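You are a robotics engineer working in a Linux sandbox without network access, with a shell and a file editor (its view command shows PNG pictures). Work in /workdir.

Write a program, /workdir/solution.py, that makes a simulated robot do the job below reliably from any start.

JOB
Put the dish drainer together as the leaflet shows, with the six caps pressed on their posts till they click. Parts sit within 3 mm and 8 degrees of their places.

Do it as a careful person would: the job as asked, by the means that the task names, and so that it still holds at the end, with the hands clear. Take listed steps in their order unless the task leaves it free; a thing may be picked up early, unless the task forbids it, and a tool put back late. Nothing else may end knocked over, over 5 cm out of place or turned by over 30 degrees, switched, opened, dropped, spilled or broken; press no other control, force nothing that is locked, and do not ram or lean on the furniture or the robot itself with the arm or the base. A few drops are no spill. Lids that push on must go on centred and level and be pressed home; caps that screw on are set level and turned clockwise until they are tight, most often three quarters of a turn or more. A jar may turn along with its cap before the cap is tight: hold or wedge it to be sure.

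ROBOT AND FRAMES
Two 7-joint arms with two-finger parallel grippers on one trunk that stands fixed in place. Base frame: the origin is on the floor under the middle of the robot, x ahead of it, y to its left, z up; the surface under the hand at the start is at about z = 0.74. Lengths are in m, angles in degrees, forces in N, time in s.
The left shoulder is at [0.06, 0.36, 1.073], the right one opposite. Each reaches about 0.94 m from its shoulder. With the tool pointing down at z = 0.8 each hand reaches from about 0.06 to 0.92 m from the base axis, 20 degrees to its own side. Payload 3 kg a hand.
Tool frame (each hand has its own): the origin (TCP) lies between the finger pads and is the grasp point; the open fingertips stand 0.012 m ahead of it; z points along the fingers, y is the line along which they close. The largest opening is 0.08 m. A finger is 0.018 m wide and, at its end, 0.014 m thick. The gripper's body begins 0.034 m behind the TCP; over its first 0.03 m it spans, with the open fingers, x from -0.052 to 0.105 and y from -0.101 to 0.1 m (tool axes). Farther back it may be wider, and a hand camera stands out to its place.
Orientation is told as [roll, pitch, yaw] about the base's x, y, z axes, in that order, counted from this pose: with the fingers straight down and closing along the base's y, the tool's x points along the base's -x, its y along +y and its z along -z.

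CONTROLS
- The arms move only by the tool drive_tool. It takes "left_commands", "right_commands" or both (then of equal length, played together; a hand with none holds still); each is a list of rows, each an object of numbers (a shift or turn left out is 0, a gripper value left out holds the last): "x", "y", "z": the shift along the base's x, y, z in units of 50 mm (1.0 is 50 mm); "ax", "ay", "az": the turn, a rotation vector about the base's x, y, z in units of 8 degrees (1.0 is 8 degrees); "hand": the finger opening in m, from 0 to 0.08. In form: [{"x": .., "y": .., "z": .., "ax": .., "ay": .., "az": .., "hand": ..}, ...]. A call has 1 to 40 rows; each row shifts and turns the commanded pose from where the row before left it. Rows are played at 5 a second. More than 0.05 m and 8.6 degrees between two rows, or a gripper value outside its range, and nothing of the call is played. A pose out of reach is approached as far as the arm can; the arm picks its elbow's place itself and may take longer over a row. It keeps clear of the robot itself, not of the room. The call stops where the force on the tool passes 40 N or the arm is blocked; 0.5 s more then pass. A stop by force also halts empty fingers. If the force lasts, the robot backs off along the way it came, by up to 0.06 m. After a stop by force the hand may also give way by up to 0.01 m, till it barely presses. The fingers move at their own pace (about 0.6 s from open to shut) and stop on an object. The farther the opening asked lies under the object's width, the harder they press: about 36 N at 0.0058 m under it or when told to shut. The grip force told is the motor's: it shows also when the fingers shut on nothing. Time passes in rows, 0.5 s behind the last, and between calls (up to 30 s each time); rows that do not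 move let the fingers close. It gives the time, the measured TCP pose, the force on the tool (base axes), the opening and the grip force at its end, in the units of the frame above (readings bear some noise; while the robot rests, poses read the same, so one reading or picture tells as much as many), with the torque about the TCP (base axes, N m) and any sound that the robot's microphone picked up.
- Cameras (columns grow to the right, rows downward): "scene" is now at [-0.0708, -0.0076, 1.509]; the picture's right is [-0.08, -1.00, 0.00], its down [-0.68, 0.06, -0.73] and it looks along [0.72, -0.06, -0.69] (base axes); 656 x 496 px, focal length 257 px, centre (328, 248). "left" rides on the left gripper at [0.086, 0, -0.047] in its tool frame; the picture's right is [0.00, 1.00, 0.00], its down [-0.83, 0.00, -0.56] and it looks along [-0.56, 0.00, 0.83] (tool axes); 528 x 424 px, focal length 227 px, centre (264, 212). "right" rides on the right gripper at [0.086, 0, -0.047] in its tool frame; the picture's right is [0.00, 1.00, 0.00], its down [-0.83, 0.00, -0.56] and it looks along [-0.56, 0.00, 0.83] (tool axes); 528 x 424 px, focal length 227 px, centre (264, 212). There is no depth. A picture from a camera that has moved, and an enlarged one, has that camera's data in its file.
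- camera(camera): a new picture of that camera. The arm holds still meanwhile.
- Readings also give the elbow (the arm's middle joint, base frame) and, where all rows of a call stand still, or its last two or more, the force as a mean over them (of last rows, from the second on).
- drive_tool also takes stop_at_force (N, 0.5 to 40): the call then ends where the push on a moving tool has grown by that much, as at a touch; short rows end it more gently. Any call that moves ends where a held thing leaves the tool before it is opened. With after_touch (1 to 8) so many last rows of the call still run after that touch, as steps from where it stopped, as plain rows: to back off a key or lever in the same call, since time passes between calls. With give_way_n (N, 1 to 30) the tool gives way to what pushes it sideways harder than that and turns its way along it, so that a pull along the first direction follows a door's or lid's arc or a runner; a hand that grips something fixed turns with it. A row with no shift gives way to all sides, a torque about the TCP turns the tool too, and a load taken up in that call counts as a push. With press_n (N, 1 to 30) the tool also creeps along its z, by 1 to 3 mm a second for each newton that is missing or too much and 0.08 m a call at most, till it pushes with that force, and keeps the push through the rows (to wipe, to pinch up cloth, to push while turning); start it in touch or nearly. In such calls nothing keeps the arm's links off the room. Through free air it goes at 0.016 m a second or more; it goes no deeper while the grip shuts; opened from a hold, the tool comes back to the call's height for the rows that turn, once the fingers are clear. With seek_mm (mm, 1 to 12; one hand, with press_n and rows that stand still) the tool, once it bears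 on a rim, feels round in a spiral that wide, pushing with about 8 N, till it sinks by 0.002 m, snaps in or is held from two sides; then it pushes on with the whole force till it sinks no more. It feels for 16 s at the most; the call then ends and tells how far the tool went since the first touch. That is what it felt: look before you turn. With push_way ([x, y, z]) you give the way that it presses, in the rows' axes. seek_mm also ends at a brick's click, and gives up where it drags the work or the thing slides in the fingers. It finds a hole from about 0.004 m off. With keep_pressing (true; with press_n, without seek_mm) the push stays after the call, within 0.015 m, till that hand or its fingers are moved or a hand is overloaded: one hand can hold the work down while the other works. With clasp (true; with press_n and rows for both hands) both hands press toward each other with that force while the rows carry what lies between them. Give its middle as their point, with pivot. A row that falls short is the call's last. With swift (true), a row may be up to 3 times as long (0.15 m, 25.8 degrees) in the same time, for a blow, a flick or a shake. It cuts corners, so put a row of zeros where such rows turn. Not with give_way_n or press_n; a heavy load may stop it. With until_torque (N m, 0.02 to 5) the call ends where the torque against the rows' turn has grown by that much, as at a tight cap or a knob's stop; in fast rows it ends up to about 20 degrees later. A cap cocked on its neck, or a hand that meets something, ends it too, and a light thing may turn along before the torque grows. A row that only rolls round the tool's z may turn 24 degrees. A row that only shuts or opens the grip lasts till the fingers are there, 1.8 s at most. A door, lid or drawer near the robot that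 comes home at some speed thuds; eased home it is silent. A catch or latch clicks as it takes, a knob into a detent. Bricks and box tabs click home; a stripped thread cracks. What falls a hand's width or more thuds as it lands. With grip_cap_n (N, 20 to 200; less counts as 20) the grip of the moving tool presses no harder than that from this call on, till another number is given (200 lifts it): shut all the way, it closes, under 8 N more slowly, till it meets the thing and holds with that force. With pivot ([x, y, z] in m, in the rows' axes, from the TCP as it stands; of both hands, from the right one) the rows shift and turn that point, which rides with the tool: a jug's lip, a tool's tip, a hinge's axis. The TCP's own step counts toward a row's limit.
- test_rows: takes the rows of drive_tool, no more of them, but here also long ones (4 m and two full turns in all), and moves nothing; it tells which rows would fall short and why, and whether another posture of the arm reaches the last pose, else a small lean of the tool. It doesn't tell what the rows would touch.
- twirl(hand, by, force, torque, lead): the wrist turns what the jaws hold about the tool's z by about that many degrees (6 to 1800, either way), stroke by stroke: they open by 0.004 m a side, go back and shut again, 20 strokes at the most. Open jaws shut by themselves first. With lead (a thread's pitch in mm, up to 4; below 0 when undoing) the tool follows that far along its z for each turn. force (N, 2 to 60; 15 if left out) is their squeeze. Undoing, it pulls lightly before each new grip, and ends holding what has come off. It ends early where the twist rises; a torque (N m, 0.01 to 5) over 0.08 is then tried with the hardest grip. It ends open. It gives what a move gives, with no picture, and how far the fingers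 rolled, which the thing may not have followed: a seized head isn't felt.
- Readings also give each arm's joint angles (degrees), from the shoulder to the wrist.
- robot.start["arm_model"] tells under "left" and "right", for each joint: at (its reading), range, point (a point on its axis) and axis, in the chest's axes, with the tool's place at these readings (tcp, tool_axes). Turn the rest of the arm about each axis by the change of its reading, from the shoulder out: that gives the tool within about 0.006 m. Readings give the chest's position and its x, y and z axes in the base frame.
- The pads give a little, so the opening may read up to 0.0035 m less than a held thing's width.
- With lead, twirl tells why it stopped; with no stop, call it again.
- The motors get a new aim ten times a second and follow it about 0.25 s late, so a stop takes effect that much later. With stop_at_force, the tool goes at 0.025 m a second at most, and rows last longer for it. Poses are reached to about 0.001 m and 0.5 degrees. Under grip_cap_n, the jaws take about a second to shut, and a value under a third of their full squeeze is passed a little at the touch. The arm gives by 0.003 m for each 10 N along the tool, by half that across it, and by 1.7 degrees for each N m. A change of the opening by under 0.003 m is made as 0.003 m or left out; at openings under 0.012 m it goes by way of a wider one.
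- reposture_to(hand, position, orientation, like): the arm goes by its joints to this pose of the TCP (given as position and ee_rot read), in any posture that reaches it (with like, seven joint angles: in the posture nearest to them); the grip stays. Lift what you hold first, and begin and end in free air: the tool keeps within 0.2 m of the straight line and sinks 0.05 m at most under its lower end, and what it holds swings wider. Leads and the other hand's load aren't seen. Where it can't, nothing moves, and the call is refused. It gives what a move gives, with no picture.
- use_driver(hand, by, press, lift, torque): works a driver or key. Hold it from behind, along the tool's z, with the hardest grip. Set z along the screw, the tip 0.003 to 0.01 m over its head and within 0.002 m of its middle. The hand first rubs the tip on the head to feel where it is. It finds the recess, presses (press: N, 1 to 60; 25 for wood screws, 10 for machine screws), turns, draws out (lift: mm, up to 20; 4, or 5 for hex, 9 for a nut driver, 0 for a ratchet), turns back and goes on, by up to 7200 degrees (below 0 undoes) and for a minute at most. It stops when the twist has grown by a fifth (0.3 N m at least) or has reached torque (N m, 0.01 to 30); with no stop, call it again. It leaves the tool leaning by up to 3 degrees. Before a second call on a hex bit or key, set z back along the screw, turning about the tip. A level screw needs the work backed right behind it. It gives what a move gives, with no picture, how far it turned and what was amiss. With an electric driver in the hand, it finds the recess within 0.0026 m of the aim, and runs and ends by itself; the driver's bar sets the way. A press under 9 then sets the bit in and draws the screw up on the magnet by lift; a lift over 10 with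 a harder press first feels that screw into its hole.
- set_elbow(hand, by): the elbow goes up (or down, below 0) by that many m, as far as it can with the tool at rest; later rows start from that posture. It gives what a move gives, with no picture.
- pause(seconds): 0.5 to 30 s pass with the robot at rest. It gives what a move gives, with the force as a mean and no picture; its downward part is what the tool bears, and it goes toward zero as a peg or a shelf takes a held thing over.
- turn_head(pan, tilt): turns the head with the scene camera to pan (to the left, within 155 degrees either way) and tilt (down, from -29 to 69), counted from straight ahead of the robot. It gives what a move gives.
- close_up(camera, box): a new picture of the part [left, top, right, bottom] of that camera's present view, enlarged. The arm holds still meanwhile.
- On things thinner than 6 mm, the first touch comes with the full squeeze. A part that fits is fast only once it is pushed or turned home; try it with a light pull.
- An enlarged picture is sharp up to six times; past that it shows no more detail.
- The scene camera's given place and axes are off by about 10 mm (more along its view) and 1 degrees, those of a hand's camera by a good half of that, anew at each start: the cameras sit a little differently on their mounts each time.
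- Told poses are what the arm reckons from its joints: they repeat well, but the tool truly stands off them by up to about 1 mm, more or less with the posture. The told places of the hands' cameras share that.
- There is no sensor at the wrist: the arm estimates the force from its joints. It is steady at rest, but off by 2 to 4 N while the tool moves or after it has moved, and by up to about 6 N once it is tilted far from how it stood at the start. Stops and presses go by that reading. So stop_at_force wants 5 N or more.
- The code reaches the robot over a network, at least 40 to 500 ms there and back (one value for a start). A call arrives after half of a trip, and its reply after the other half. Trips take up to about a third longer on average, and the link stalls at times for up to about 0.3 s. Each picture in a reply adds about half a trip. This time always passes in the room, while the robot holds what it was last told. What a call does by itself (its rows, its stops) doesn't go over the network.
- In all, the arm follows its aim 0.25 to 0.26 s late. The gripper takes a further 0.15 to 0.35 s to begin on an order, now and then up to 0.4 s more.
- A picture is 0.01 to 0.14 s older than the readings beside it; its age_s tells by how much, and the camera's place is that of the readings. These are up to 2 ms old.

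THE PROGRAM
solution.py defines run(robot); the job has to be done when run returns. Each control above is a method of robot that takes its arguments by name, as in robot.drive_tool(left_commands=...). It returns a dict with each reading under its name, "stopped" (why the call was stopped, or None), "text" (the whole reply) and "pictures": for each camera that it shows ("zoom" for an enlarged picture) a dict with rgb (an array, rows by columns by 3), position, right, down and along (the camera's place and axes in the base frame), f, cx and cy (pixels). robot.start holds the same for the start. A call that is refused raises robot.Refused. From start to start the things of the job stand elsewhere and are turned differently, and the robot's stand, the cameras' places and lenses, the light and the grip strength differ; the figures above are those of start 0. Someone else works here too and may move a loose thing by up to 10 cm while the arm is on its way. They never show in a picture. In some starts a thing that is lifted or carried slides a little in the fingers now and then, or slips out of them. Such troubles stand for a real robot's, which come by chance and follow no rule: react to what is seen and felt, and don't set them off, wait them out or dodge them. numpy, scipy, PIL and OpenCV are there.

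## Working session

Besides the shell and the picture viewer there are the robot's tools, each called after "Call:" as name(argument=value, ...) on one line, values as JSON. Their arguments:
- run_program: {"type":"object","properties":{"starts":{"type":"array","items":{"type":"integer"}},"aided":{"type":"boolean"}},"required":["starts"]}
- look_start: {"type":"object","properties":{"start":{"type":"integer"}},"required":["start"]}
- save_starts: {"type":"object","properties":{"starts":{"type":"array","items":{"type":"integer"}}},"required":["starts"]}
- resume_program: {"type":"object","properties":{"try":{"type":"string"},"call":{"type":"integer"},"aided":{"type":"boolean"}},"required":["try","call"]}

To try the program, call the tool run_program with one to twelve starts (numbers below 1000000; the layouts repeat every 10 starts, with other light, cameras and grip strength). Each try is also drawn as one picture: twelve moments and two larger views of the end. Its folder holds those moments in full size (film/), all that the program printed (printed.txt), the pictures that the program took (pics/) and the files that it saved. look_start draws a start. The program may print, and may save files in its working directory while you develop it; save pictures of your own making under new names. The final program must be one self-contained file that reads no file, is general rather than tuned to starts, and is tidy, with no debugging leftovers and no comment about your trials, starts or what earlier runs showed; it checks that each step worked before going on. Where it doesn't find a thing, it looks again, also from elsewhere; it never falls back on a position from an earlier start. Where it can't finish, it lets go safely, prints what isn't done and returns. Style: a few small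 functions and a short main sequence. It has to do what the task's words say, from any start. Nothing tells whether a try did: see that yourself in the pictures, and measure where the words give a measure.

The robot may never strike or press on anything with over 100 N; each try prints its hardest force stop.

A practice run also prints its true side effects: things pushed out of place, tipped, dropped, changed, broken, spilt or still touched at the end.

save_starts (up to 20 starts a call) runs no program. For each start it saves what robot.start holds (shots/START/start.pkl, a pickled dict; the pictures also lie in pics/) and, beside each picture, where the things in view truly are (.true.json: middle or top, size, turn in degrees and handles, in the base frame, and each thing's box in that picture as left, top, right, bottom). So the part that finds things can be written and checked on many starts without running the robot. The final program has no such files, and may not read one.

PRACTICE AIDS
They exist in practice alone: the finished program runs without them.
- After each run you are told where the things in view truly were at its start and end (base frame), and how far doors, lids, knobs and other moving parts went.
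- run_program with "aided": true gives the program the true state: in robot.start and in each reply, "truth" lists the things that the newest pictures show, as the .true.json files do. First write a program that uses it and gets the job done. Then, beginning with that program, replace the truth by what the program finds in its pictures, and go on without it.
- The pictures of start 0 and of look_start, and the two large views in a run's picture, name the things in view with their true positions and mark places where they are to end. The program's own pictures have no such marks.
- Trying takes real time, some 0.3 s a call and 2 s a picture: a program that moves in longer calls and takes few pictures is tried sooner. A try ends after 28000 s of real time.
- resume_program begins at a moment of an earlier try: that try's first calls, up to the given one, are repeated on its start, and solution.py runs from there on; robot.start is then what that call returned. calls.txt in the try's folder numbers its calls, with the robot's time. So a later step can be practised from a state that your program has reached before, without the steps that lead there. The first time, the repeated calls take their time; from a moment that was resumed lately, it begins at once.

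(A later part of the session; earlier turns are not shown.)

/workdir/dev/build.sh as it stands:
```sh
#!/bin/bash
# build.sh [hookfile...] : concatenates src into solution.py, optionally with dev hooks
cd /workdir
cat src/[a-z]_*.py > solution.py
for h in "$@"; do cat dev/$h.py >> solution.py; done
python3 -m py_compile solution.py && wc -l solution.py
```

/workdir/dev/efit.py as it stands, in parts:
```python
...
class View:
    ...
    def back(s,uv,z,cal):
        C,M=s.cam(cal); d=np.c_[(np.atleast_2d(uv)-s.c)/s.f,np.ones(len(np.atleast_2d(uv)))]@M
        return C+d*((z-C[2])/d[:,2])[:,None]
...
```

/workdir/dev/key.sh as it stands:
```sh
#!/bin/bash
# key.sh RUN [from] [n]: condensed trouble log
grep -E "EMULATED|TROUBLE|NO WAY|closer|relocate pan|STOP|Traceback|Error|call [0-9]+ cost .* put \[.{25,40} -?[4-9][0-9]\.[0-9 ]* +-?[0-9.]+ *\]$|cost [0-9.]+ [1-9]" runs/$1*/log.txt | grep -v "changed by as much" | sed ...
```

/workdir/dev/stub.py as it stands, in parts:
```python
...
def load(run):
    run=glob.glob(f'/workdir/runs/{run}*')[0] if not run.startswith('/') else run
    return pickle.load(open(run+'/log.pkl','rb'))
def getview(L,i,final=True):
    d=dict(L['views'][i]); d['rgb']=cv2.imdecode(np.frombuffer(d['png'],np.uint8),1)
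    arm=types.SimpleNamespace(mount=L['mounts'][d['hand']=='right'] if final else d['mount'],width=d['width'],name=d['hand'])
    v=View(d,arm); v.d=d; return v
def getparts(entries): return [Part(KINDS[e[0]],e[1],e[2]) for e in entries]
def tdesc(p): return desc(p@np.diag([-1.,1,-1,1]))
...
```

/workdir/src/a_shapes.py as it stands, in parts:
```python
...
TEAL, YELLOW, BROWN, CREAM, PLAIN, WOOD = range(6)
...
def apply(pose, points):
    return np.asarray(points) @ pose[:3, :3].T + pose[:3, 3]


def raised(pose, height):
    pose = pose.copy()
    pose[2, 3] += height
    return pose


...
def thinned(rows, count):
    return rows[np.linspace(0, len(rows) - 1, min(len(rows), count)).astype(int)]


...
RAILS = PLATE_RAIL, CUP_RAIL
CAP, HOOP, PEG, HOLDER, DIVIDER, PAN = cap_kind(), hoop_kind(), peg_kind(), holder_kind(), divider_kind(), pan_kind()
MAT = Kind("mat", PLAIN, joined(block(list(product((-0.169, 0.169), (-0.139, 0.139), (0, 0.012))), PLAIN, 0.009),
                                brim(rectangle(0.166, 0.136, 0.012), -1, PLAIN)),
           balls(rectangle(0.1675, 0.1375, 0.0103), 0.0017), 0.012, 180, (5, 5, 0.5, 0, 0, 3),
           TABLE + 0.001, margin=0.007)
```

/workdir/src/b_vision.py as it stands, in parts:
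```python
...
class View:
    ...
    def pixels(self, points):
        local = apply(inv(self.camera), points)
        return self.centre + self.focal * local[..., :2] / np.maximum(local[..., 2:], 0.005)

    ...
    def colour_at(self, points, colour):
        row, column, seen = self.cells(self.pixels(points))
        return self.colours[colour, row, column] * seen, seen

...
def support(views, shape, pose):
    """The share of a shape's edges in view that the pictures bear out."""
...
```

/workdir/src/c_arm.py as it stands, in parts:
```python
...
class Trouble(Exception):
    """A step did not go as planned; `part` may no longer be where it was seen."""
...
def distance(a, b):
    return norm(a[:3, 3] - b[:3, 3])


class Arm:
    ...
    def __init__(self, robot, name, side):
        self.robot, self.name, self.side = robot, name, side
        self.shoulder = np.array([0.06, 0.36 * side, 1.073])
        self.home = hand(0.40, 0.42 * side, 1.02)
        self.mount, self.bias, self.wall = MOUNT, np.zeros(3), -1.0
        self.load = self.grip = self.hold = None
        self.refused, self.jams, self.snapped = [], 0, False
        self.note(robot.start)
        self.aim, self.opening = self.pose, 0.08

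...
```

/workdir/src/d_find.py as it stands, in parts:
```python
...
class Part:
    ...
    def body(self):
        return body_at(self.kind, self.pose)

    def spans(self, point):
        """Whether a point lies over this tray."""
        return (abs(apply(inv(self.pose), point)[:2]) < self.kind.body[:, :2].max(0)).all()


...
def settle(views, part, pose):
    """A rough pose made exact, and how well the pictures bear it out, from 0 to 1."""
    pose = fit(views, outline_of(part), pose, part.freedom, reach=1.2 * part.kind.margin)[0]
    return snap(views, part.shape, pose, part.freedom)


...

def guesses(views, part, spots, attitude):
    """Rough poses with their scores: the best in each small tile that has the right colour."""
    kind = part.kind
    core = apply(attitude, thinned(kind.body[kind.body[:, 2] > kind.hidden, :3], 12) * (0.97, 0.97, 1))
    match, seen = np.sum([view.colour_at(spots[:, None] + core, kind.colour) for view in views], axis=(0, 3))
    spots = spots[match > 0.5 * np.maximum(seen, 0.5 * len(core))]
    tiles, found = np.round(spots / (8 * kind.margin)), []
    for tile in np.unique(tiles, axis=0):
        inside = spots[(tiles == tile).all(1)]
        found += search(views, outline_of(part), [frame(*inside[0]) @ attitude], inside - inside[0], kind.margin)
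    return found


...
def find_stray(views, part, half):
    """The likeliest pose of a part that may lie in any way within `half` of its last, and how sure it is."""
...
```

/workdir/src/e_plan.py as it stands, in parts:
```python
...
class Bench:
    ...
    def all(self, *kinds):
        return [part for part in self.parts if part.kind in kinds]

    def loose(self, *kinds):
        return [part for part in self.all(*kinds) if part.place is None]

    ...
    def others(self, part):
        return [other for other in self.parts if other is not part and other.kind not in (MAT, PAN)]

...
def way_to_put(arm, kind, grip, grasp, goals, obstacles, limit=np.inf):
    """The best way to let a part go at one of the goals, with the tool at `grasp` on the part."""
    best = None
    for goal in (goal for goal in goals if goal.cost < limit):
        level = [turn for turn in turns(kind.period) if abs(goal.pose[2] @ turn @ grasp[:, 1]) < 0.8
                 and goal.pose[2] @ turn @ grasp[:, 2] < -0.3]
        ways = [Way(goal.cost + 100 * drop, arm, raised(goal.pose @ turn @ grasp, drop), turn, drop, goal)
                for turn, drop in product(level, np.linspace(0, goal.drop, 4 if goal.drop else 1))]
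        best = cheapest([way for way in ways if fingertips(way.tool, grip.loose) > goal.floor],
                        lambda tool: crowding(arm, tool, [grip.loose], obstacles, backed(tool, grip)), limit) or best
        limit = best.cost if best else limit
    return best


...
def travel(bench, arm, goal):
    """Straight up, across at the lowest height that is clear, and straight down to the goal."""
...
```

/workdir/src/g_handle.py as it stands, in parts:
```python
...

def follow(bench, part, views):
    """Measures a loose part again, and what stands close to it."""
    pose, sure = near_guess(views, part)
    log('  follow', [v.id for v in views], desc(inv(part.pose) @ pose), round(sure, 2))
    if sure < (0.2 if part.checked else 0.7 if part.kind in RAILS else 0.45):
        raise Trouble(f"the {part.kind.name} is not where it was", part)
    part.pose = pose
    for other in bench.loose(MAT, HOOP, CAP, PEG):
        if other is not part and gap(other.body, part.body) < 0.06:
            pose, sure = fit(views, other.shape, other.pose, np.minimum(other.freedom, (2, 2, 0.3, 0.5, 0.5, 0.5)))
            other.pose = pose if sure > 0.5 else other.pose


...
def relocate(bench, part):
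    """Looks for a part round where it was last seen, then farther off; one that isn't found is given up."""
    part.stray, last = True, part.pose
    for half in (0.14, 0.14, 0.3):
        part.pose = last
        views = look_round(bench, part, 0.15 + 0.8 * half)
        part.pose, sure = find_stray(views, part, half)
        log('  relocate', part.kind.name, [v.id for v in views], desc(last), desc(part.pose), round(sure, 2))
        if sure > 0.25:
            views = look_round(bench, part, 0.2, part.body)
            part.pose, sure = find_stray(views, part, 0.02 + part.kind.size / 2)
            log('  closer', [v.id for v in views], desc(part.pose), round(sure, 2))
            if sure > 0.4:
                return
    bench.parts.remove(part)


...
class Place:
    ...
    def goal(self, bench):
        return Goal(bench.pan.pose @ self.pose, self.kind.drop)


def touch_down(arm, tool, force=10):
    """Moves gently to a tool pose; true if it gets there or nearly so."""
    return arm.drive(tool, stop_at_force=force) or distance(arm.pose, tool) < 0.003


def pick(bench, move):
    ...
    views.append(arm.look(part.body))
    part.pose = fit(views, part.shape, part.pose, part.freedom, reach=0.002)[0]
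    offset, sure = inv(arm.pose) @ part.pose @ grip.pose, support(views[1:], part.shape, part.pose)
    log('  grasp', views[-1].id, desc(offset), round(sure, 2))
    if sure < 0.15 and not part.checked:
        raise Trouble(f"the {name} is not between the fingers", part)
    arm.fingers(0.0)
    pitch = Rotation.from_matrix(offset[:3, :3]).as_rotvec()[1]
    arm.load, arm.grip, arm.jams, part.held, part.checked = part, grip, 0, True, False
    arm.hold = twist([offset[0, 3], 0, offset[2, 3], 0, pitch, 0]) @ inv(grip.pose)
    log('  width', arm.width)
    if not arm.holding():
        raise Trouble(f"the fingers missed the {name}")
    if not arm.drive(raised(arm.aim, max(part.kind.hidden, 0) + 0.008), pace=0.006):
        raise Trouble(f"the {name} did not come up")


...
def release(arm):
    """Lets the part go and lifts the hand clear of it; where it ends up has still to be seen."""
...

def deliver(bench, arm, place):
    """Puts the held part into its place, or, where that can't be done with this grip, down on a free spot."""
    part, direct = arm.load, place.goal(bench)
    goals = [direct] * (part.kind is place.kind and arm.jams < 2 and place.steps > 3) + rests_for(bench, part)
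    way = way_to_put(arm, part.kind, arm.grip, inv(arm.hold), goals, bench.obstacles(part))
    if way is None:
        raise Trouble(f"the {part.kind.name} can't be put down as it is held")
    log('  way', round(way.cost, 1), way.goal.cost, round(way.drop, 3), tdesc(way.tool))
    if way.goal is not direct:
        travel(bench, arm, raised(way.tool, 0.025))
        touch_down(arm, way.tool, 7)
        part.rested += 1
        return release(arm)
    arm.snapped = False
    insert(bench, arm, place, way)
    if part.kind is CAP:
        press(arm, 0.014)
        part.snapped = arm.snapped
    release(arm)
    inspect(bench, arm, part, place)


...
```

```bash
cd /workdir && python3 - <<'E'
def sub(p,a,b,n=1):
    s=open('src/'+p).read(); assert s.count(a)>=1,(p,a); open('src/'+p,'w').write(s.replace(a,b) if n==0 else s.replace(a,b,n))
sub('d_find.py','''def guesses(''','''def gone(views, part):
    """Whether the pictures show most of a part's place, but not its colour there."""
    kind = part.kind
    core = apply(part.pose, thinned(kind.body[kind.body[:, 2] > kind.hidden, :3], 30))
    match, seen = np.sum([view.colour_at(core, kind.colour) for view in views], axis=(0, 2))
    return seen > 0.5 * len(core) and match < 0.25 * seen


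def guesses(''')
sub('g_handle.py','''    part.pose = pose
    for other in bench.loose(MAT, HOOP, CAP, PEG):
''','''    part.pose = pose
    for other in bench.others(part):
        if other.place is None and not other.checked and distance(other.pose, views[0].tool) < 0.18 and gone(views, other):
            raise Trouble(f"the {other.kind.name} is not where it was", other)
    for other in bench.loose(MAT, HOOP, CAP, PEG):
''')
sub('g_handle.py','''        part.pose, sure = find_stray(views, part, half)
''','''        follow_mat(bench, views, part.middle)
        part.pose, sure = find_stray(views, part, half)
''')
sub('g_handle.py','''def follow(bench''','''def follow_mat(bench, views, point):
    """Notes it if the mat under a point has been shoved."""
    for mat in bench.all(MAT):
        if mat.spans(point):
            pose, sure = settle(views, mat, mat.pose)
            mat.pose = pose if sure > max(0.6, support(views, mat.shape, mat.pose) + 0.2) else mat.pose


def follow(bench''')
sub('g_handle.py',"arm.load, arm.grip, arm.jams, part.held, part.checked = part, grip, 0, True, False","arm.load, arm.grip, arm.source, arm.jams, part.held, part.checked = part, grip, arm.aim, 0, True, False")
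sub('c_arm.py',"self.load = self.grip = self.hold = None","self.load = self.grip = self.hold = self.source = None")
sub('g_handle.py','''    if way is None:
        raise Trouble(f"the {part.kind.name} can't be put down as it is held")
    log('  way', round(way.cost, 1), way.goal.cost, round(way.drop, 3), tdesc(way.tool))
    if way.goal is not direct:
        travel(bench, arm, raised(way.tool, 0.025))
        touch_down(arm, way.tool, 7)
        part.rested += 1
        return release(arm)
''','''    if way: log('  way', round(way.cost, 1), way.goal.cost, round(way.drop, 3), tdesc(way.tool))
    if way is None or way.goal is not direct:
        return set_down(bench, arm, way.tool if way else arm.source)
''')
sub('g_handle.py','''def deliver(''','''def set_down(bench, arm, tool):
    travel(bench, arm, raised(tool, 0.025))
    touch_down(arm, tool, 7)
    if tool is arm.source:
        arm.refused.append(tool)
    arm.load.rested += 1
    release(arm)


def deliver(''')
sub('g_handle.py','''"""Puts the held part into its place, or, where that can't be done with this grip, down on a free spot."""''','''"""Puts the held part into its place or, if this grip is not good for that, down on a free spot or back."""''')
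sub('e_plan.py','''    for goal in (goal for goal in goals if goal.cost < limit):
''','''    for goal in (goal for goal in goals if goal.cost < limit and (goal.cost or not (kind is CAP and grip.fallen))):
''')
E
cat > dev/t22.py <<'E'
exec(open('/workdir/dev/stub.py').read())
for run,i in (('023_start32',25),('023_start37',25),('023_start33',25)):
    L=load(run); v=getview(L,i); r=[p for p in getparts(v.d['parts']) if p.kind in RAILS]
    r=min(r,key=lambda p:abs(p.pose[0,3]-v.tool[0,3]))
    for y in (-.11,-.06,-.03,0,.03):
        c,ro=v.pixels(apply(r.pose,(0.007,y,.014))).astype(int); px=v.rgb[ro,c]; l=np.log(px+4); print(run,y,px.round(),(l[0]-l[1]).round(2),(l[1]-l[2]).round(2),v.colours[YELLOW,ro,c].round(2))
    pan=[p for p in getparts(v.d['parts']) if p.kind is PAN][0]
    c,ro=v.pixels(apply(pan.pose,(0.035,.1,.007))).astype(int); print('pan',v.rgb[ro,c])
E
python3 dev/t22.py
```

```text
023_start32 -0.11 [254. 253. 233.] 0.0 0.08 0.0
023_start32 -0.06 [255. 251. 217.] 0.02 0.14 0.01
023_start32 -0.03 [251. 237. 192.] 0.05 0.21 0.2
023_start32 0 [241. 220. 163.] 0.09 0.29 0.42
023_start32 0.03 [235. 209. 140.] 0.11 0.39 0.45
pan [253.16 253.35 251.85]
023_start37 -0.11 [254. 254. 239.] 0.0 0.06 0.0
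023_start37 -0.06 [253. 242. 217.] 0.04 0.11 0.0
023_start37 -0.03 [241. 228. 194.] 0.06 0.16 0.1
023_start37 0 [231. 209. 162.] 0.1 0.25 0.35
023_start37 0.03 [227. 197. 138.] 0.14 0.35 0.45
pan [254.41 254.33 253.55]
023_start33 -0.11 [234. 219. 190.] 0.07 0.14 0.06
023_start33 -0.06 [220. 198. 159.] 0.1 0.21 0.27
023_start33 -0.03 [217. 189. 144.] 0.13 0.27 0.45
023_start33 0 [207. 173. 121.] 0.18 0.35 0.45
023_start33 0.03 [199. 160. 101.] 0.21 0.45 0.45
pan [227.22 221.72 217.48]
```

```bash
cd /workdir && dev/build.sh hooks && cp -r src src_026
```

```text
1878 solution.py
```

Call:
run_program(starts=[40,41,42,43,44,45,46,47,48,49,51,57])

```text
start 40: the program ran to its end; ended at 996 s after 491 calls; force stops 0; side effects: none; picture: runs/026_start40/film.png
truly, at the start (base frame, m): plate rail middle [0.617, 0.271, 0.751], turned -88.0 degrees; plate rail middle [0.671, 0.273, 0.751], turned -88.0 degrees; cup rail middle [0.725, 0.274, 0.751], turned -88.0 degrees; plate hoop middle [0.628, -0.435, 0.791], turned -94.0 degrees; plate hoop middle [0.68, -0.439, 0.791], turned -94.0 degrees; plate hoop middle [0.731, -0.442, 0.791], turned -94.0 degrees; plate hoop middle [0.783, -0.446, 0.791], turned -94.0 degrees; plate hoop middle [0.835, -0.449, 0.791], turned -94.0 degrees; plate hoop middle [0.887, -0.453, 0.791], turned -94.0 degrees; cup peg middle [0.784, 0.276, 0.802], turned -88.0 degrees; cup peg middle [0.786, 0.226, 0.802], turned -88.0 degrees; cup peg middle [0.787, 0.176, 0.802], turned -88.0 degrees; cutlery holder middle [0.847, 0.353, 0.786], turned 2.0 degrees; cutlery divider middle [0.866, 0.223, 0.794], turned -88.0 degrees; post cap middle [0.664, -0.549, 0.748], turned 86.0 degrees; post cap middle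 [0.641, -0.35, 0.752], turned 78.0 degrees
truly, at the end (base frame, m): plate rail middle [0.647, -0.024, 0.779], turned -90.0 degrees; plate rail middle [0.725, -0.024, 0.779], turned -90.0 degrees; cup rail middle [0.575, -0.023, 0.779], turned -90.0 degrees; plate hoop middle [0.686, 0.023, 0.819], turned 179.0 degrees; plate hoop middle [0.685, -0.04, 0.819], turned 179.0 degrees; plate hoop middle [0.686, 0.053, 0.819], turned 179.0 degrees; plate hoop middle [0.685, -0.008, 0.819], turned 179.0 degrees; plate hoop middle [0.685, -0.071, 0.819], turned 180.0 degrees; plate hoop middle [0.685, -0.101, 0.819], turned 0.0 degrees; cup peg middle [0.575, 0.043, 0.83], turned -119.0 degrees; cup peg middle [0.575, -0.022, 0.83], turned -103.0 degrees; cup peg middle [0.575, -0.089, 0.83], turned -104.0 degrees; cutlery holder middle [0.676, -0.182, 0.789], turned -90.0 degrees; cutlery divider middle [0.676, -0.182, 0.801], turned -90.0 degrees; post cap middle [0.647, -0.126, 0.794], turned -135.0 degrees; post cap middle [0.725, 0.079, 0.794], turned -57.0 degrees
calls 491 views 157 real 2072 mounted 20 troubles 9 The dish drainer is put together.

start 41: the program ran to its end; ended at 910 s after 512 calls; force stops 0; side effects: none; picture: runs/026_start41/film.png
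truly, at the start (base frame, m): plate rail middle [0.628, 0.216, 0.751], turned -90.0 degrees; plate rail middle [0.682, 0.216, 0.751], turned -90.0 degrees; cup rail middle [0.736, 0.216, 0.751], turned -90.0 degrees; plate hoop middle [0.629, -0.518, 0.791], turned -88.0 degrees; plate hoop middle [0.681, -0.517, 0.791], turned -88.0 degrees; plate hoop middle [0.733, -0.515, 0.791], turned -88.0 degrees; plate hoop middle [0.785, -0.514, 0.791], turned -88.0 degrees; plate hoop middle [0.837, -0.512, 0.791], turned -88.0 degrees; plate hoop middle [0.889, -0.511, 0.791], turned -88.0 degrees; cup peg middle [0.795, 0.216, 0.802], turned -90.0 degrees; cup peg middle [0.795, 0.166, 0.802], turned -90.0 degrees; cup peg middle [0.795, 0.116, 0.802], turned -90.0 degrees; cutlery holder middle [0.827, 0.308, 0.786], turned -178.0 degrees; cutlery divider middle [0.875, 0.161, 0.794], turned -90.0 degrees; post cap middle [0.605, -0.291, 0.748], turned -151.0 degrees; post cap middle [0.678, -0.373, 0.752], turned -114.0 degrees
truly, at the end (base frame, m): plate rail middle [0.649, -0.073, 0.779], turned -90.0 degrees; plate rail middle [0.727, -0.073, 0.779], turned -90.0 degrees; cup rail middle [0.577, -0.073, 0.779], turned -90.0 degrees; plate hoop middle [0.688, -0.058, 0.819], turned 0.0 degrees; plate hoop middle [0.688, 0.005, 0.819], turned 0.0 degrees; plate hoop middle [0.688, -0.027, 0.819], turned 0.0 degrees; plate hoop middle [0.689, -0.088, 0.819], turned 0.0 degrees; plate hoop middle [0.688, -0.12, 0.819], turned 0.0 degrees; plate hoop middle [0.688, -0.15, 0.819], turned 0.0 degrees; cup peg middle [0.577, -0.073, 0.83], turned -120.0 degrees; cup peg middle [0.577, -0.139, 0.829], turned -120.0 degrees; cup peg middle [0.576, -0.007, 0.83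], turned -105.0 degrees; cutlery holder middle [0.679, -0.231, 0.789], turned -90.0 degrees; cutlery divider middle [0.679, -0.231, 0.801], turned -90.0 degrees; post cap middle [0.649, 0.03, 0.794], turned -151.0 degrees; post cap middle [0.727, 0.031, 0.794], turned -55.0 degrees
calls 512 views 169 real 1996 mounted 20 troubles 4 The dish drainer is put together.

start 42: the program ran to its end; ended at 1144 s after 530 calls; force stops 0; side effects: none; picture: runs/026_start42/film.png
truly, at the start (base frame, m): plate rail middle [0.645, 0.328, 0.751], turned -90.0 degrees; plate rail middle [0.699, 0.328, 0.751], turned -90.0 degrees; cup rail middle [0.753, 0.327, 0.751], turned -90.0 degrees; plate hoop middle [0.63, -0.396, 0.791], turned -90.0 degrees; plate hoop middle [0.682, -0.396, 0.791], turned -90.0 degrees; plate hoop middle [0.734, -0.396, 0.791], turned -90.0 degrees; plate hoop middle [0.786, -0.396, 0.791], turned -90.0 degrees; plate hoop middle [0.838, -0.396, 0.791], turned -90.0 degrees; plate hoop middle [0.89, -0.396, 0.791], turned -90.0 degrees; cup peg middle [0.812, 0.327, 0.802], turned -90.0 degrees; cup peg middle [0.812, 0.277, 0.802], turned -90.0 degrees; cup peg middle [0.812, 0.227, 0.802], turned -90.0 degrees; cutlery holder middle [0.857, 0.409, 0.786], turned 99.0 degrees; cutlery divider middle [0.892, 0.271, 0.794], turned -90.0 degrees; post cap middle [0.667, -0.279, 0.752], turned 59.0 degrees; post cap middle [0.632, -0.266, 0.752], turned 103.0 degrees
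truly, at the end (base frame, m): plate rail middle [0.648, 0.026, 0.779], turned -90.0 degrees; plate rail middle [0.726, 0.027, 0.779], turned -90.0 degrees; cup rail middle [0.576, 0.028, 0.779], turned -90.0 degrees; plate hoop middle [0.687, 0.074, 0.819], turned -179.0 degrees; plate hoop middle [0.686, 0.043, 0.819], turned -180.0 degrees; plate hoop middle [0.687, -0.051, 0.819], turned -179.0 degrees; plate hoop middle [0.687, 0.104, 0.819], turned -179.0 degrees; plate hoop middle [0.687, 0.012, 0.819], turned -179.0 degrees; plate hoop middle [0.687, -0.02, 0.819], turned 1.0 degrees; cup peg middle [0.576, 0.094, 0.83], turned -105.0 degrees; cup peg middle [0.576, 0.028, 0.83], turned -90.0 degrees; cup peg middle [0.576, -0.038, 0.83], turned -90.0 degrees; cutlery holder middle [0.677, -0.132, 0.789], turned 90.0 degrees; cutlery divider middle [0.677, -0.132, 0.801], turned -90.0 degrees; post cap middle [0.727, 0.13, 0.794], turned 178.0 degrees; post cap middle [0.648, -0.076, 0.794], turned 107.0 degrees
calls 530 views 175 real 2433 mounted 20 troubles 3 The dish drainer is put together.

start 43: the program ran to its end; ended at 1146 s after 520 calls; force stops 0; side effects: none; picture: runs/026_start43/film.png
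truly, at the start (base frame, m): plate rail middle [0.616, 0.358, 0.751], turned -89.0 degrees; plate rail middle [0.67, 0.359, 0.751], turned -89.0 degrees; cup rail middle [0.724, 0.359, 0.751], turned -89.0 degrees; plate hoop middle [0.629, -0.36, 0.791], turned -96.0 degrees; plate hoop middle [0.681, -0.365, 0.791], turned -96.0 degrees; plate hoop middle [0.732, -0.371, 0.791], turned -96.0 degrees; plate hoop middle [0.784, -0.376, 0.791], turned -96.0 degrees; plate hoop middle [0.836, -0.382, 0.791], turned -96.0 degrees; plate hoop middle [0.887, -0.387, 0.791], turned -96.0 degrees; cup peg middle [0.783, 0.36, 0.802], turned -89.0 degrees; cup peg middle [0.784, 0.31, 0.802], turned -89.0 degrees; cup peg middle [0.784, 0.26, 0.802], turned -89.0 degrees; cutlery holder middle [0.849, 0.419, 0.786], turned -177.0 degrees; cutlery divider middle [0.864, 0.305, 0.794], turned -89.0 degrees; post cap middle [0.709, -0.257, 0.752], turned -68.0 degrees; post cap middle [0.644, -0.223, 0.752], turned 89.0 degrees
truly, at the end (base frame, m): plate rail middle [0.646, 0.078, 0.779], turned -90.0 degrees; plate rail middle [0.724, 0.078, 0.779], turned -90.0 degrees; cup rail middle [0.574, 0.078, 0.779], turned -90.0 degrees; plate hoop middle [0.684, 0.155, 0.819], turned -180.0 degrees; plate hoop middle [0.684, 0.125, 0.819], turned -180.0 degrees; plate hoop middle [0.685, 0.062, 0.819], turned -180.0 degrees; plate hoop middle [0.684, 0.093, 0.819], turned -180.0 degrees; plate hoop middle [0.684, 0.031, 0.819], turned -180.0 degrees; plate hoop middle [0.685, 0.001, 0.819], turned 0.0 degrees; cup peg middle [0.574, 0.145, 0.83], turned -105.0 degrees; cup peg middle [0.574, 0.079, 0.83], turned -94.0 degrees; cup peg middle [0.574, 0.013, 0.83], turned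 -104.0 degrees; cutlery holder middle [0.675, -0.081, 0.789], turned -90.0 degrees; cutlery divider middle [0.675, -0.08, 0.801], turned -90.0 degrees; post cap middle [0.574, 0.181, 0.794], turned 98.0 degrees; post cap middle [0.724, 0.181, 0.794], turned 28.0 degrees
calls 520 views 174 real 2230 mounted 20 troubles 3 The dish drainer is put together.

start 44: the program ran to its end; ended at 831 s after 461 calls; force stops 0; side effects: none; picture: runs/026_start44/film.png
truly, at the start (base frame, m): plate rail middle [0.646, 0.274, 0.751], turned -91.0 degrees; plate rail middle [0.7, 0.273, 0.751], turned -91.0 degrees; cup rail middle [0.754, 0.272, 0.751], turned -91.0 degrees; plate hoop middle [0.63, -0.446, 0.791], turned -90.0 degrees; plate hoop middle [0.682, -0.446, 0.791], turned -90.0 degrees; plate hoop middle [0.734, -0.446, 0.791], turned -90.0 degrees; plate hoop middle [0.786, -0.446, 0.791], turned -90.0 degrees; plate hoop middle [0.838, -0.446, 0.791], turned -90.0 degrees; plate hoop middle [0.89, -0.446, 0.791], turned -90.0 degrees; cup peg middle [0.813, 0.271, 0.802], turned -91.0 degrees; cup peg middle [0.812, 0.221, 0.802], turned -91.0 degrees; cup peg middle [0.811, 0.171, 0.802], turned -91.0 degrees; cutlery holder middle [0.883, 0.362, 0.786], turned -77.0 degrees; cutlery divider middle [0.892, 0.214, 0.794], turned -91.0 degrees; post cap middle [0.658, -0.559, 0.748], turned -63.0 degrees; post cap middle [0.637, -0.307, 0.752], turned 85.0 degrees
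truly, at the end (base frame, m): plate rail middle [0.646, -0.024, 0.779], turned -91.0 degrees; plate rail middle [0.724, -0.025, 0.779], turned -91.0 degrees; cup rail middle [0.574, -0.022, 0.779], turned -91.0 degrees; plate hoop middle [0.685, -0.04, 0.819], turned 179.0 degrees; plate hoop middle [0.686, -0.008, 0.819], turned 179.0 degrees; plate hoop middle [0.687, 0.053, 0.819], turned 179.0 degrees; plate hoop middle [0.686, 0.022, 0.819], turned 179.0 degrees; plate hoop middle [0.685, -0.07, 0.819], turned 179.0 degrees; plate hoop middle [0.684, -0.102, 0.819], turned -1.0 degrees; cup peg middle [0.573, -0.088, 0.829], turned -107.0 degrees; cup peg middle [0.574, -0.022, 0.829], turned -92.0 degrees; cup peg middle [0.576, 0.044, 0.83], turned -108.0 degrees; cutlery holder middle [0.673, -0.183, 0.789], turned -91.0 degrees; cutlery divider middle [0.673, -0.184, 0.801], turned -91.0 degrees; post cap middle [0.723, -0.128, 0.794], turned 79.0 degrees; post cap middle [0.726, 0.078, 0.794], turned 114.0 degrees
truly, parts that move: tall freezer door turns from 0 (shut) to 112 (open) degrees: 0 at the start, 0 to 0 on the way, 0 at the end
calls 461 views 147 real 1902 mounted 20 troubles 0 The dish drainer is put together.

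start 45: the program ran to its end; ended at 1037 s after 521 calls; force stops 0; side effects: none; picture: runs/026_start45/film.png
truly, at the start (base frame, m): plate rail middle [0.626, 0.426, 0.751], turned -93.0 degrees; plate rail middle [0.68, 0.423, 0.751], turned -93.0 degrees; cup rail middle [0.734, 0.42, 0.751], turned -93.0 degrees; plate hoop middle [0.635, -0.287, 0.791], turned -92.0 degrees; plate hoop middle [0.687, -0.289, 0.791], turned -92.0 degrees; plate hoop middle [0.739, -0.292, 0.791], turned -92.0 degrees; plate hoop middle [0.791, -0.294, 0.791], turned -92.0 degrees; plate hoop middle [0.843, -0.296, 0.791], turned -92.0 degrees; plate hoop middle [0.895, -0.298, 0.791], turned -92.0 degrees; cup peg middle [0.793, 0.417, 0.802], turned -93.0 degrees; cup peg middle [0.79, 0.367, 0.802], turned -93.0 degrees; cup peg middle [0.788, 0.317, 0.802], turned -93.0 degrees; cutlery holder middle [0.857, 0.504, 0.786], turned -125.0 degrees; cutlery divider middle [0.87, 0.358, 0.794], turned -93.0 degrees; post cap middle [0.616, -0.182, 0.752], turned -3.0 degrees; post cap middle [0.699, -0.147, 0.752], turned 59.0 degrees
truly, at the end (base frame, m): plate rail middle [0.647, 0.126, 0.779], turned -90.0 degrees; plate rail middle [0.725, 0.126, 0.779], turned -90.0 degrees; cup rail middle [0.576, 0.126, 0.779], turned -90.0 degrees; plate hoop middle [0.686, 0.172, 0.819], turned -180.0 degrees; plate hoop middle [0.685, 0.141, 0.819], turned -179.0 degrees; plate hoop middle [0.686, 0.11, 0.819], turned -180.0 degrees; plate hoop middle [0.686, 0.203, 0.819], turned -179.0 degrees; plate hoop middle [0.686, 0.079, 0.819], turned 179.0 degrees; plate hoop middle [0.686, 0.049, 0.819], turned 0.0 degrees; cup peg middle [0.576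, 0.192, 0.83], turned -123.0 degrees; cup peg middle [0.576, 0.126, 0.83], turned -77.0 degrees; cup peg middle [0.576, 0.06, 0.83], turned -93.0 degrees; cutlery holder middle [0.677, -0.032, 0.789], turned -90.0 degrees; cutlery divider middle [0.87, 0.358, 0.794], turned -93.0 degrees; post cap middle [0.726, 0.023, 0.794], turned 88.0 degrees; post cap middle [0.647, 0.229, 0.794], turned 74.0 degrees
calls 521 views 177 real 2427 mounted 19 troubles 2 Not done: divider not put in.

start 46: the program ran to its end; ended at 9601 s after 3906 calls; force stops 0; side effects: none; picture: runs/026_start46/film.png
truly, at the start (base frame, m): plate rail middle [0.628, 0.316, 0.751], turned -90.0 degrees; plate rail middle [0.682, 0.316, 0.751], turned -90.0 degrees; cup rail middle [0.736, 0.316, 0.751], turned -90.0 degrees; plate hoop middle [0.639, -0.4, 0.791], turned -92.0 degrees; plate hoop middle [0.691, -0.401, 0.791], turned -92.0 degrees; plate hoop middle [0.743, -0.403, 0.791], turned -92.0 degrees; plate hoop middle [0.795, -0.404, 0.791], turned -92.0 degrees; plate hoop middle [0.847, -0.406, 0.791], turned -92.0 degrees; plate hoop middle [0.899, -0.407, 0.791], turned -92.0 degrees; cup peg middle [0.795, 0.316, 0.802], turned -90.0 degrees; cup peg middle [0.795, 0.266, 0.802], turned -90.0 degrees; cup peg middle [0.795, 0.216, 0.802], turned -90.0 degrees; cutlery holder middle [0.831, 0.382, 0.786], turned -95.0 degrees; cutlery divider middle [0.875, 0.261, 0.794], turned -90.0 degrees; post cap middle [0.61, -0.429, 0.752], turned 86.0 degrees; post cap middle [0.65, -0.286, 0.752], turned 157.0 degrees
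truly, at the end (base frame, m): plate rail middle [0.724, 0.021, 0.779], turned -89.0 degrees; plate rail middle [0.646, 0.02, 0.779], turned 91.0 degrees; cup rail middle [0.574, 0.02, 0.779], turned -89.0 degrees; plate hoop middle [0.685, 0.005, 0.819], turned -179.0 degrees; plate hoop middle [0.685, 0.036, 0.819], turned -179.0 degrees; plate hoop middle [0.684, 0.098, 0.819], turned -179.0 degrees; plate hoop middle [0.684, 0.067, 0.819], turned -179.0 degrees; plate hoop middle [0.685, -0.057, 0.819], turned 0.0 degrees; plate hoop middle [0.685, -0.026, 0.819], turned 1.0 degrees; cup peg middle [0.572, 0.086, 0.83], turned -119.0 degrees; cup peg middle [0.573, 0.02, 0.83], turned -89.0 degrees; cup peg middle [0.575, -0.046, 0.83], turned -104.0 degrees; cutlery holder middle [0.678, -0.137, 0.789], turned -89.0 degrees; cutlery divider middle [0.677, -0.137, 0.801], turned -89.0 degrees; post cap middle [0.61, -0.418, 0.752], turned 86.0 degrees; post cap middle [0.693, -0.098, 0.755], turned -135.0 degrees
calls 3906 views 1477 real 14174 mounted 15 troubles 134 t in, cap not put in, cap not put in, cap not put in, cap not put in.

start 47: the program ran to its end; ended at 268 s after 99 calls; force stops 0; side effects: none; picture: runs/026_start47/film.png
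truly, at the start (base frame, m): plate rail middle [0.622, 0.39, 0.751], turned -92.0 degrees; plate rail middle [0.676, 0.388, 0.751], turned -92.0 degrees; cup rail middle [0.73, 0.387, 0.751], turned -92.0 degrees; plate hoop middle [0.63, -0.346, 0.791], turned -90.0 degrees; plate hoop middle [0.682, -0.346, 0.791], turned -90.0 degrees; plate hoop middle [0.734, -0.346, 0.791], turned -90.0 degrees; plate hoop middle [0.786, -0.346, 0.791], turned -90.0 degrees; plate hoop middle [0.838, -0.346, 0.791], turned -90.0 degrees; plate hoop middle [0.89, -0.346, 0.791], turned -90.0 degrees; cup peg middle [0.789, 0.385, 0.802], turned -92.0 degrees; cup peg middle [0.787, 0.335, 0.802], turned -92.0 degrees; cup peg middle [0.786, 0.285, 0.802], turned -92.0 degrees; cutlery holder middle [0.856, 0.458, 0.786], turned -2.0 degrees; cutlery divider middle [0.867, 0.328, 0.794], turned -92.0 degrees; post cap middle [0.684, -0.162, 0.752], turned 45.0 degrees; post cap middle [0.613, -0.18, 0.752], turned 62.0 degrees
truly, at the end (base frame, m): plate rail middle [0.724, 0.078, 0.779], turned -89.0 degrees; plate rail middle [0.697, 0.368, 0.751], turned -92.0 degrees; cup rail middle [0.73, 0.387, 0.751], turned -92.0 degrees; plate hoop middle [0.63, -0.346, 0.791], turned -90.0 degrees; plate hoop middle [0.682, -0.346, 0.791], turned -90.0 degrees; plate hoop middle [0.734, -0.346, 0.791], turned -90.0 degrees; plate hoop middle [0.786, -0.346, 0.791], turned -90.0 degrees; plate hoop middle [0.838, -0.346, 0.791], turned -90.0 degrees; plate hoop middle [0.89, -0.346, 0.791], turned -90.0 degrees; cup peg middle [0.789, 0.385, 0.802], turned -92.0 degrees; cup peg middle [0.787, 0.335, 0.802], turned -92.0 degrees; cup peg middle [0.786, 0.285, 0.802], turned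 -92.0 degrees; cutlery holder middle [0.856, 0.458, 0.786], turned -2.0 degrees; cutlery divider middle [0.867, 0.328, 0.794], turned -92.0 degrees; post cap middle [0.684, -0.162, 0.752], turned 45.0 degrees; post cap middle [0.613, -0.18, 0.752], turned 62.0 degrees
calls 99 views 40 real 861 mounted 1 troubles 1 eg not put in, peg not put in, holder not put in, divider not put in.

start 48: the program ran to its end; ended at 1319 s after 656 calls; force stops 0; side effects: none; picture: runs/026_start48/film.png
truly, at the start (base frame, m): plate rail middle [0.614, 0.445, 0.751], turned -89.0 degrees; plate rail middle [0.668, 0.446, 0.751], turned -89.0 degrees; cup rail middle [0.722, 0.446, 0.751], turned -89.0 degrees; plate hoop middle [0.636, -0.324, 0.791], turned -88.0 degrees; plate hoop middle [0.688, -0.322, 0.791], turned -88.0 degrees; plate hoop middle [0.74, -0.32, 0.791], turned -88.0 degrees; plate hoop middle [0.792, -0.317, 0.791], turned -88.0 degrees; plate hoop middle [0.844, -0.315, 0.791], turned -88.0 degrees; plate hoop middle [0.895, -0.313, 0.791], turned -88.0 degrees; cup peg middle [0.781, 0.447, 0.802], turned -89.0 degrees; cup peg middle [0.781, 0.397, 0.802], turned -89.0 degrees; cup peg middle [0.782, 0.347, 0.802], turned -89.0 degrees; cutlery holder middle [0.799, 0.516, 0.786], turned 6.0 degrees; cutlery divider middle [0.861, 0.393, 0.794], turned -89.0 degrees; post cap middle [0.679, -0.234, 0.752], turned -123.0 degrees; post cap middle [0.632, -0.148, 0.752], turned 38.0 degrees
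truly, at the end (base frame, m): plate rail middle [0.647, 0.129, 0.779], turned -90.0 degrees; plate rail middle [0.725, 0.129, 0.779], turned -90.0 degrees; cup rail middle [0.576, 0.129, 0.779], turned -90.0 degrees; plate hoop middle [0.687, 0.206, 0.819], turned 0.0 degrees; plate hoop middle [0.686, 0.145, 0.819], turned 180.0 degrees; plate hoop middle [0.687, 0.175, 0.819], turned 180.0 degrees; plate hoop middle [0.686, 0.114, 0.819], turned -180.0 degrees; plate hoop middle [0.687, 0.083, 0.819], turned -179.0 degrees; plate hoop middle [0.686, 0.051, 0.819], turned 0.0 degrees; cup peg middle [0.576, 0.129, 0.83], turned -127.0 degrees; cup peg middle [0.575, 0.063, 0.83], turned -105.0 degrees; cup peg middle [0.576, 0.195, 0.83], turned -103.0 degrees; cutlery holder middle [0.677, -0.03, 0.789], turned 90.0 degrees; cutlery divider middle [0.677, -0.029, 0.801], turned -90.0 degrees; post cap middle [0.725, 0.026, 0.794], turned 62.0 degrees; post cap middle [0.647, 0.026, 0.794], turned -34.0 degrees
calls 656 views 216 real 2520 mounted 20 troubles 4 The dish drainer is put together.

start 49: the program ran to its end; ended at 890 s after 481 calls; force stops 0; side effects: none; picture: runs/026_start49/film.png
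truly, at the start (base frame, m): plate rail middle [0.62, 0.34, 0.751], turned -93.0 degrees; plate rail middle [0.674, 0.338, 0.751], turned -93.0 degrees; cup rail middle [0.727, 0.335, 0.751], turned -93.0 degrees; plate hoop middle [0.639, -0.422, 0.791], turned -86.0 degrees; plate hoop middle [0.691, -0.418, 0.791], turned -86.0 degrees; plate hoop middle [0.743, -0.415, 0.791], turned -86.0 degrees; plate hoop middle [0.795, -0.411, 0.791], turned -86.0 degrees; plate hoop middle [0.846, -0.407, 0.791], turned -86.0 degrees; plate hoop middle [0.898, -0.404, 0.791], turned -86.0 degrees; cup peg middle [0.786, 0.332, 0.802], turned -93.0 degrees; cup peg middle [0.784, 0.282, 0.802], turned -93.0 degrees; cup peg middle [0.781, 0.232, 0.802], turned -93.0 degrees; cutlery holder middle [0.855, 0.403, 0.786], turned -3.0 degrees; cutlery divider middle [0.863, 0.272, 0.794], turned -93.0 degrees; post cap middle [0.576, -0.41, 0.748], turned 69.0 degrees; post cap middle [0.651, -0.303, 0.752], turned -172.0 degrees
truly, at the end (base frame, m): plate rail middle [0.646, 0.027, 0.779], turned -90.0 degrees; plate rail middle [0.724, 0.028, 0.779], turned -90.0 degrees; cup rail middle [0.574, 0.027, 0.779], turned -90.0 degrees; plate hoop middle [0.684, 0.012, 0.819], turned 0.0 degrees; plate hoop middle [0.684, 0.043, 0.819], turned -179.0 degrees; plate hoop middle [0.684, 0.074, 0.819], turned -180.0 degrees; plate hoop middle [0.684, 0.105, 0.819], turned -180.0 degrees; plate hoop middle [0.685, -0.019, 0.819], turned 0.0 degrees; plate hoop middle [0.685, -0.051, 0.819], turned 1.0 degrees; cup peg middle [0.574, 0.093, 0.83], turned -108.0 degrees; cup peg middle [0.575, 0.027, 0.829], turned -93.0 degrees; cup peg middle [0.575, -0.039, 0.829], turned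 -92.0 degrees; cutlery holder middle [0.676, -0.131, 0.789], turned -90.0 degrees; cutlery divider middle [0.676, -0.131, 0.801], turned -90.0 degrees; post cap middle [0.723, 0.131, 0.794], turned 145.0 degrees; post cap middle [0.573, 0.13, 0.794], turned -39.0 degrees
calls 481 views 156 real 1997 mounted 20 troubles 1 The dish drainer is put together.

start 51: the program ran to its end; ended at 789 s after 457 calls; force stops 0; side effects: none; picture: runs/026_start51/film.png
truly, at the start (base frame, m): plate rail middle [0.628, 0.216, 0.751], turned -90.0 degrees; plate rail middle [0.682, 0.216, 0.751], turned -90.0 degrees; cup rail middle [0.736, 0.216, 0.751], turned -90.0 degrees; plate hoop middle [0.629, -0.518, 0.791], turned -88.0 degrees; plate hoop middle [0.681, -0.516, 0.791], turned -88.0 degrees; plate hoop middle [0.733, -0.515, 0.791], turned -88.0 degrees; plate hoop middle [0.785, -0.514, 0.791], turned -88.0 degrees; plate hoop middle [0.837, -0.512, 0.791], turned -88.0 degrees; plate hoop middle [0.889, -0.511, 0.791], turned -88.0 degrees; cup peg middle [0.795, 0.216, 0.802], turned -90.0 degrees; cup peg middle [0.795, 0.166, 0.802], turned -90.0 degrees; cup peg middle [0.795, 0.116, 0.802], turned -90.0 degrees; cutlery holder middle [0.827, 0.308, 0.786], turned -178.0 degrees; cutlery divider middle [0.875, 0.161, 0.794], turned -90.0 degrees; post cap middle [0.605, -0.291, 0.748], turned -151.0 degrees; post cap middle [0.678, -0.372, 0.752], turned -114.0 degrees
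truly, at the end (base frame, m): plate rail middle [0.646, -0.073, 0.779], turned -90.0 degrees; plate rail middle [0.724, -0.073, 0.779], turned -90.0 degrees; cup rail middle [0.574, -0.072, 0.779], turned -90.0 degrees; plate hoop middle [0.685, 0.005, 0.819], turned 0.0 degrees; plate hoop middle [0.685, -0.026, 0.819], turned 0.0 degrees; plate hoop middle [0.685, -0.057, 0.819], turned 0.0 degrees; plate hoop middle [0.685, -0.088, 0.819], turned 0.0 degrees; plate hoop middle [0.685, -0.119, 0.819], turned 0.0 degrees; plate hoop middle [0.685, -0.15, 0.819], turned 0.0 degrees; cup peg middle [0.574, -0.072, 0.83], turned -120.0 degrees; cup peg middle [0.574, -0.138, 0.83], turned -120.0 degrees; cup peg middle [0.573, -0.007, 0.83], turned -105.0 degrees; cutlery holder middle [0.676, -0.231, 0.789], turned -90.0 degrees; cutlery divider middle [0.675, -0.231, 0.801], turned -90.0 degrees; post cap middle [0.725, -0.175, 0.794], turned -151.0 degrees; post cap middle [0.724, 0.031, 0.794], turned -54.0 degrees
calls 457 views 147 real 1876 mounted 20 troubles 0 The dish drainer is put together.

start 57: the program ran to its end; ended at 1140 s after 487 calls; force stops 0; side effects: none; picture: runs/026_start57/film.png
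truly, at the start (base frame, m): plate rail middle [0.622, 0.39, 0.751], turned -92.0 degrees; plate rail middle [0.676, 0.388, 0.751], turned -92.0 degrees; cup rail middle [0.73, 0.387, 0.751], turned -92.0 degrees; plate hoop middle [0.63, -0.346, 0.791], turned -90.0 degrees; plate hoop middle [0.682, -0.346, 0.791], turned -90.0 degrees; plate hoop middle [0.734, -0.346, 0.791], turned -90.0 degrees; plate hoop middle [0.786, -0.346, 0.791], turned -90.0 degrees; plate hoop middle [0.838, -0.346, 0.791], turned -90.0 degrees; plate hoop middle [0.89, -0.346, 0.791], turned -90.0 degrees; cup peg middle [0.789, 0.385, 0.802], turned -92.0 degrees; cup peg middle [0.787, 0.335, 0.802], turned -92.0 degrees; cup peg middle [0.786, 0.285, 0.802], turned -92.0 degrees; cutlery holder middle [0.856, 0.458, 0.786], turned -2.0 degrees; cutlery divider middle [0.867, 0.328, 0.794], turned -92.0 degrees; post cap middle [0.684, -0.162, 0.752], turned 45.0 degrees; post cap middle [0.613, -0.18, 0.752], turned 62.0 degrees
truly, at the end (base frame, m): plate rail middle [0.648, 0.077, 0.779], turned -90.0 degrees; plate rail middle [0.726, 0.078, 0.779], turned -90.0 degrees; cup rail middle [0.576, 0.077, 0.779], turned -90.0 degrees; plate hoop middle [0.687, 0.062, 0.819], turned -180.0 degrees; plate hoop middle [0.687, 0.155, 0.819], turned -179.0 degrees; plate hoop middle [0.687, 0.093, 0.819], turned -180.0 degrees; plate hoop middle [0.687, 0.124, 0.819], turned 180.0 degrees; plate hoop middle [0.687, 0.031, 0.819], turned -180.0 degrees; plate hoop middle [0.688, 0.0, 0.819], turned 0.0 degrees; cup peg middle [0.576, 0.143, 0.83], turned -106.0 degrees; cup peg middle [0.576, 0.077, 0.829], turned -91.0 degrees; cup peg middle [0.576, 0.012, 0.83], turned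 -91.0 degrees; cutlery holder middle [0.678, -0.081, 0.789], turned -90.0 degrees; cutlery divider middle [0.678, -0.082, 0.801], turned -90.0 degrees; post cap middle [0.727, -0.026, 0.794], turned 97.0 degrees; post cap middle [0.577, -0.026, 0.794], turned 152.0 degrees
calls 487 views 156 real 2997 mounted 20 troubles 1 The dish drainer is put together.
```

```bash
cd /workdir; for s in 40 41 42 43 45 47 48 49 57; do echo "== $s"; dev/key.sh 026_start$s 1 22; done
```

```text
== 40
T cap is not where it was call 233
 closer [81, 82, 83, 84] [818 -336 745 0 -0 -16] 0.99
== 41
T cap is not where it was call 126
 closer [63, 64, 65, 66] [841 -352 745 -0 0 142] 0.98
cap right call 259 cost 9 0 [781 -434 763 -0 42 90] 0 0 put [649 -175 805 -0 42 89]
== 42
T plate rail is not where it was call 61
 closer [30, 31, 32, 33] [700 327 744 0 -0 -0] 1.04
T cap is not where it was call 147
 closer [59, 60, 61, 62] [646 -327 744 -0 0 -9] 0.97
cap right call 251 cost 9 0 [646 -328 762 0 42 80] 0 0 put [647 -77 804 -0 42 89]
 call 301 t 715 STOP the held thing left the tool; the commanded pose is now the measured one
 closer [105, 106, 107, 108] [776 -381 751 91 -0 -106] 0.83
hoop right call 415 cost 20 0 [704 -401 760 0 42 164] 0 0 put [646 -63 840 0 -50 89]
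== 43
T plate rail is not where it was call 61
 closer [30, 31, 32, 33] [670 359 744 0 -2 0] 0.94
T plate rail is not where it was call 82
 closer [39, 40, 41, 42] [615 359 744 -0 1 -179] 0.96
T peg is not where it was call 139
 closer [60, 61, 62, 63] [782 310 745 -0 0 -85] 0.66
cap right call 289 cost 23 0 [859 -316 761 -0 42 105] 0 0 put [574 -24 805 -0 42 90]
== 45
T cap is not where it was call 169
 closer [62, 63, 64, 65] [755 -184 745 0 0 -1] 1.0
T divider is not where it was call 394
 closer [133, 134, 135, 136] [870 356 745 -0 0 -3] 0.29
 closer [141, 142, 143, 144] [869 357 745 0 0 -2] 0.33
 closer [149, 150, 151, 152] [870 357 745 0 0 -2] 0.33
NO WAY divider
== 47
T plate rail is not where it was call 61
 closer [30, 31, 32, 33] [696 368 744 -0 1 178] 1.05
NO WAY plate rail
NO WAY cup rail
== 48
 call 153 t 353 STOP the held thing left the tool; the commanded pose is now the measured one
 closer [57, 58, 59, 60] [660 -158 760 179 -0 83] 0.94
cap right call 216 cost 16 0 [899 -178 763 0 42 165] 0 0 put [725 25 803 0 42 134]
cap left call 258 cost 80 59 [660 -158 760 -0 42 134] 0 0 put [690 508 768 21 -16 -140]
 closer [91, 92, 93, 94] [690 506 757 123 15 -25] 0.88
cap left call 288 cost 50 42 [686 501 760 0 36 -125] 0 0 put [673 414 761 3 4 -129]
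 closer [101, 102, 103, 104] [677 418 752 89 7 -40] 0.92
cap left call 318 cost 39 27 [666 406 760 0 42 -130] 0 0 put [668 490 774 18 -23 -96]
 closer [111, 112, 113, 114] [673 492 743 0 0 -15] 0.98
T cap is not where it was call 350
 closer [120, 121, 122, 123] [598 538 744 -0 -0 -26] 0.98
 call 515 t 1039 STOP the held thing left the tool; the commanded pose is now the measured one
 closer [172, 173, 174, 175] [782 348 752 23 -5 -17] 0.72
 call 561 t 1146 STOP the held thing left the tool; the commanded pose is now the measured one
 closer [188, 189, 190, 191] [780 447 744 -0 -0 -143] 0.72
== 49
T plate rail is not where it was call 61
 closer [30, 31, 32, 33] [673 338 744 -0 1 176] 1.02
== 57
cap right call 172 cost 12 0 [714 -273 763 -0 42 90] 0 0 put [575 179 805 0 42 -134]
T cap is not where it was call 195
 closer [68, 69, 70, 71] [664 -213 745 -0 -0 -18] 0.99
```

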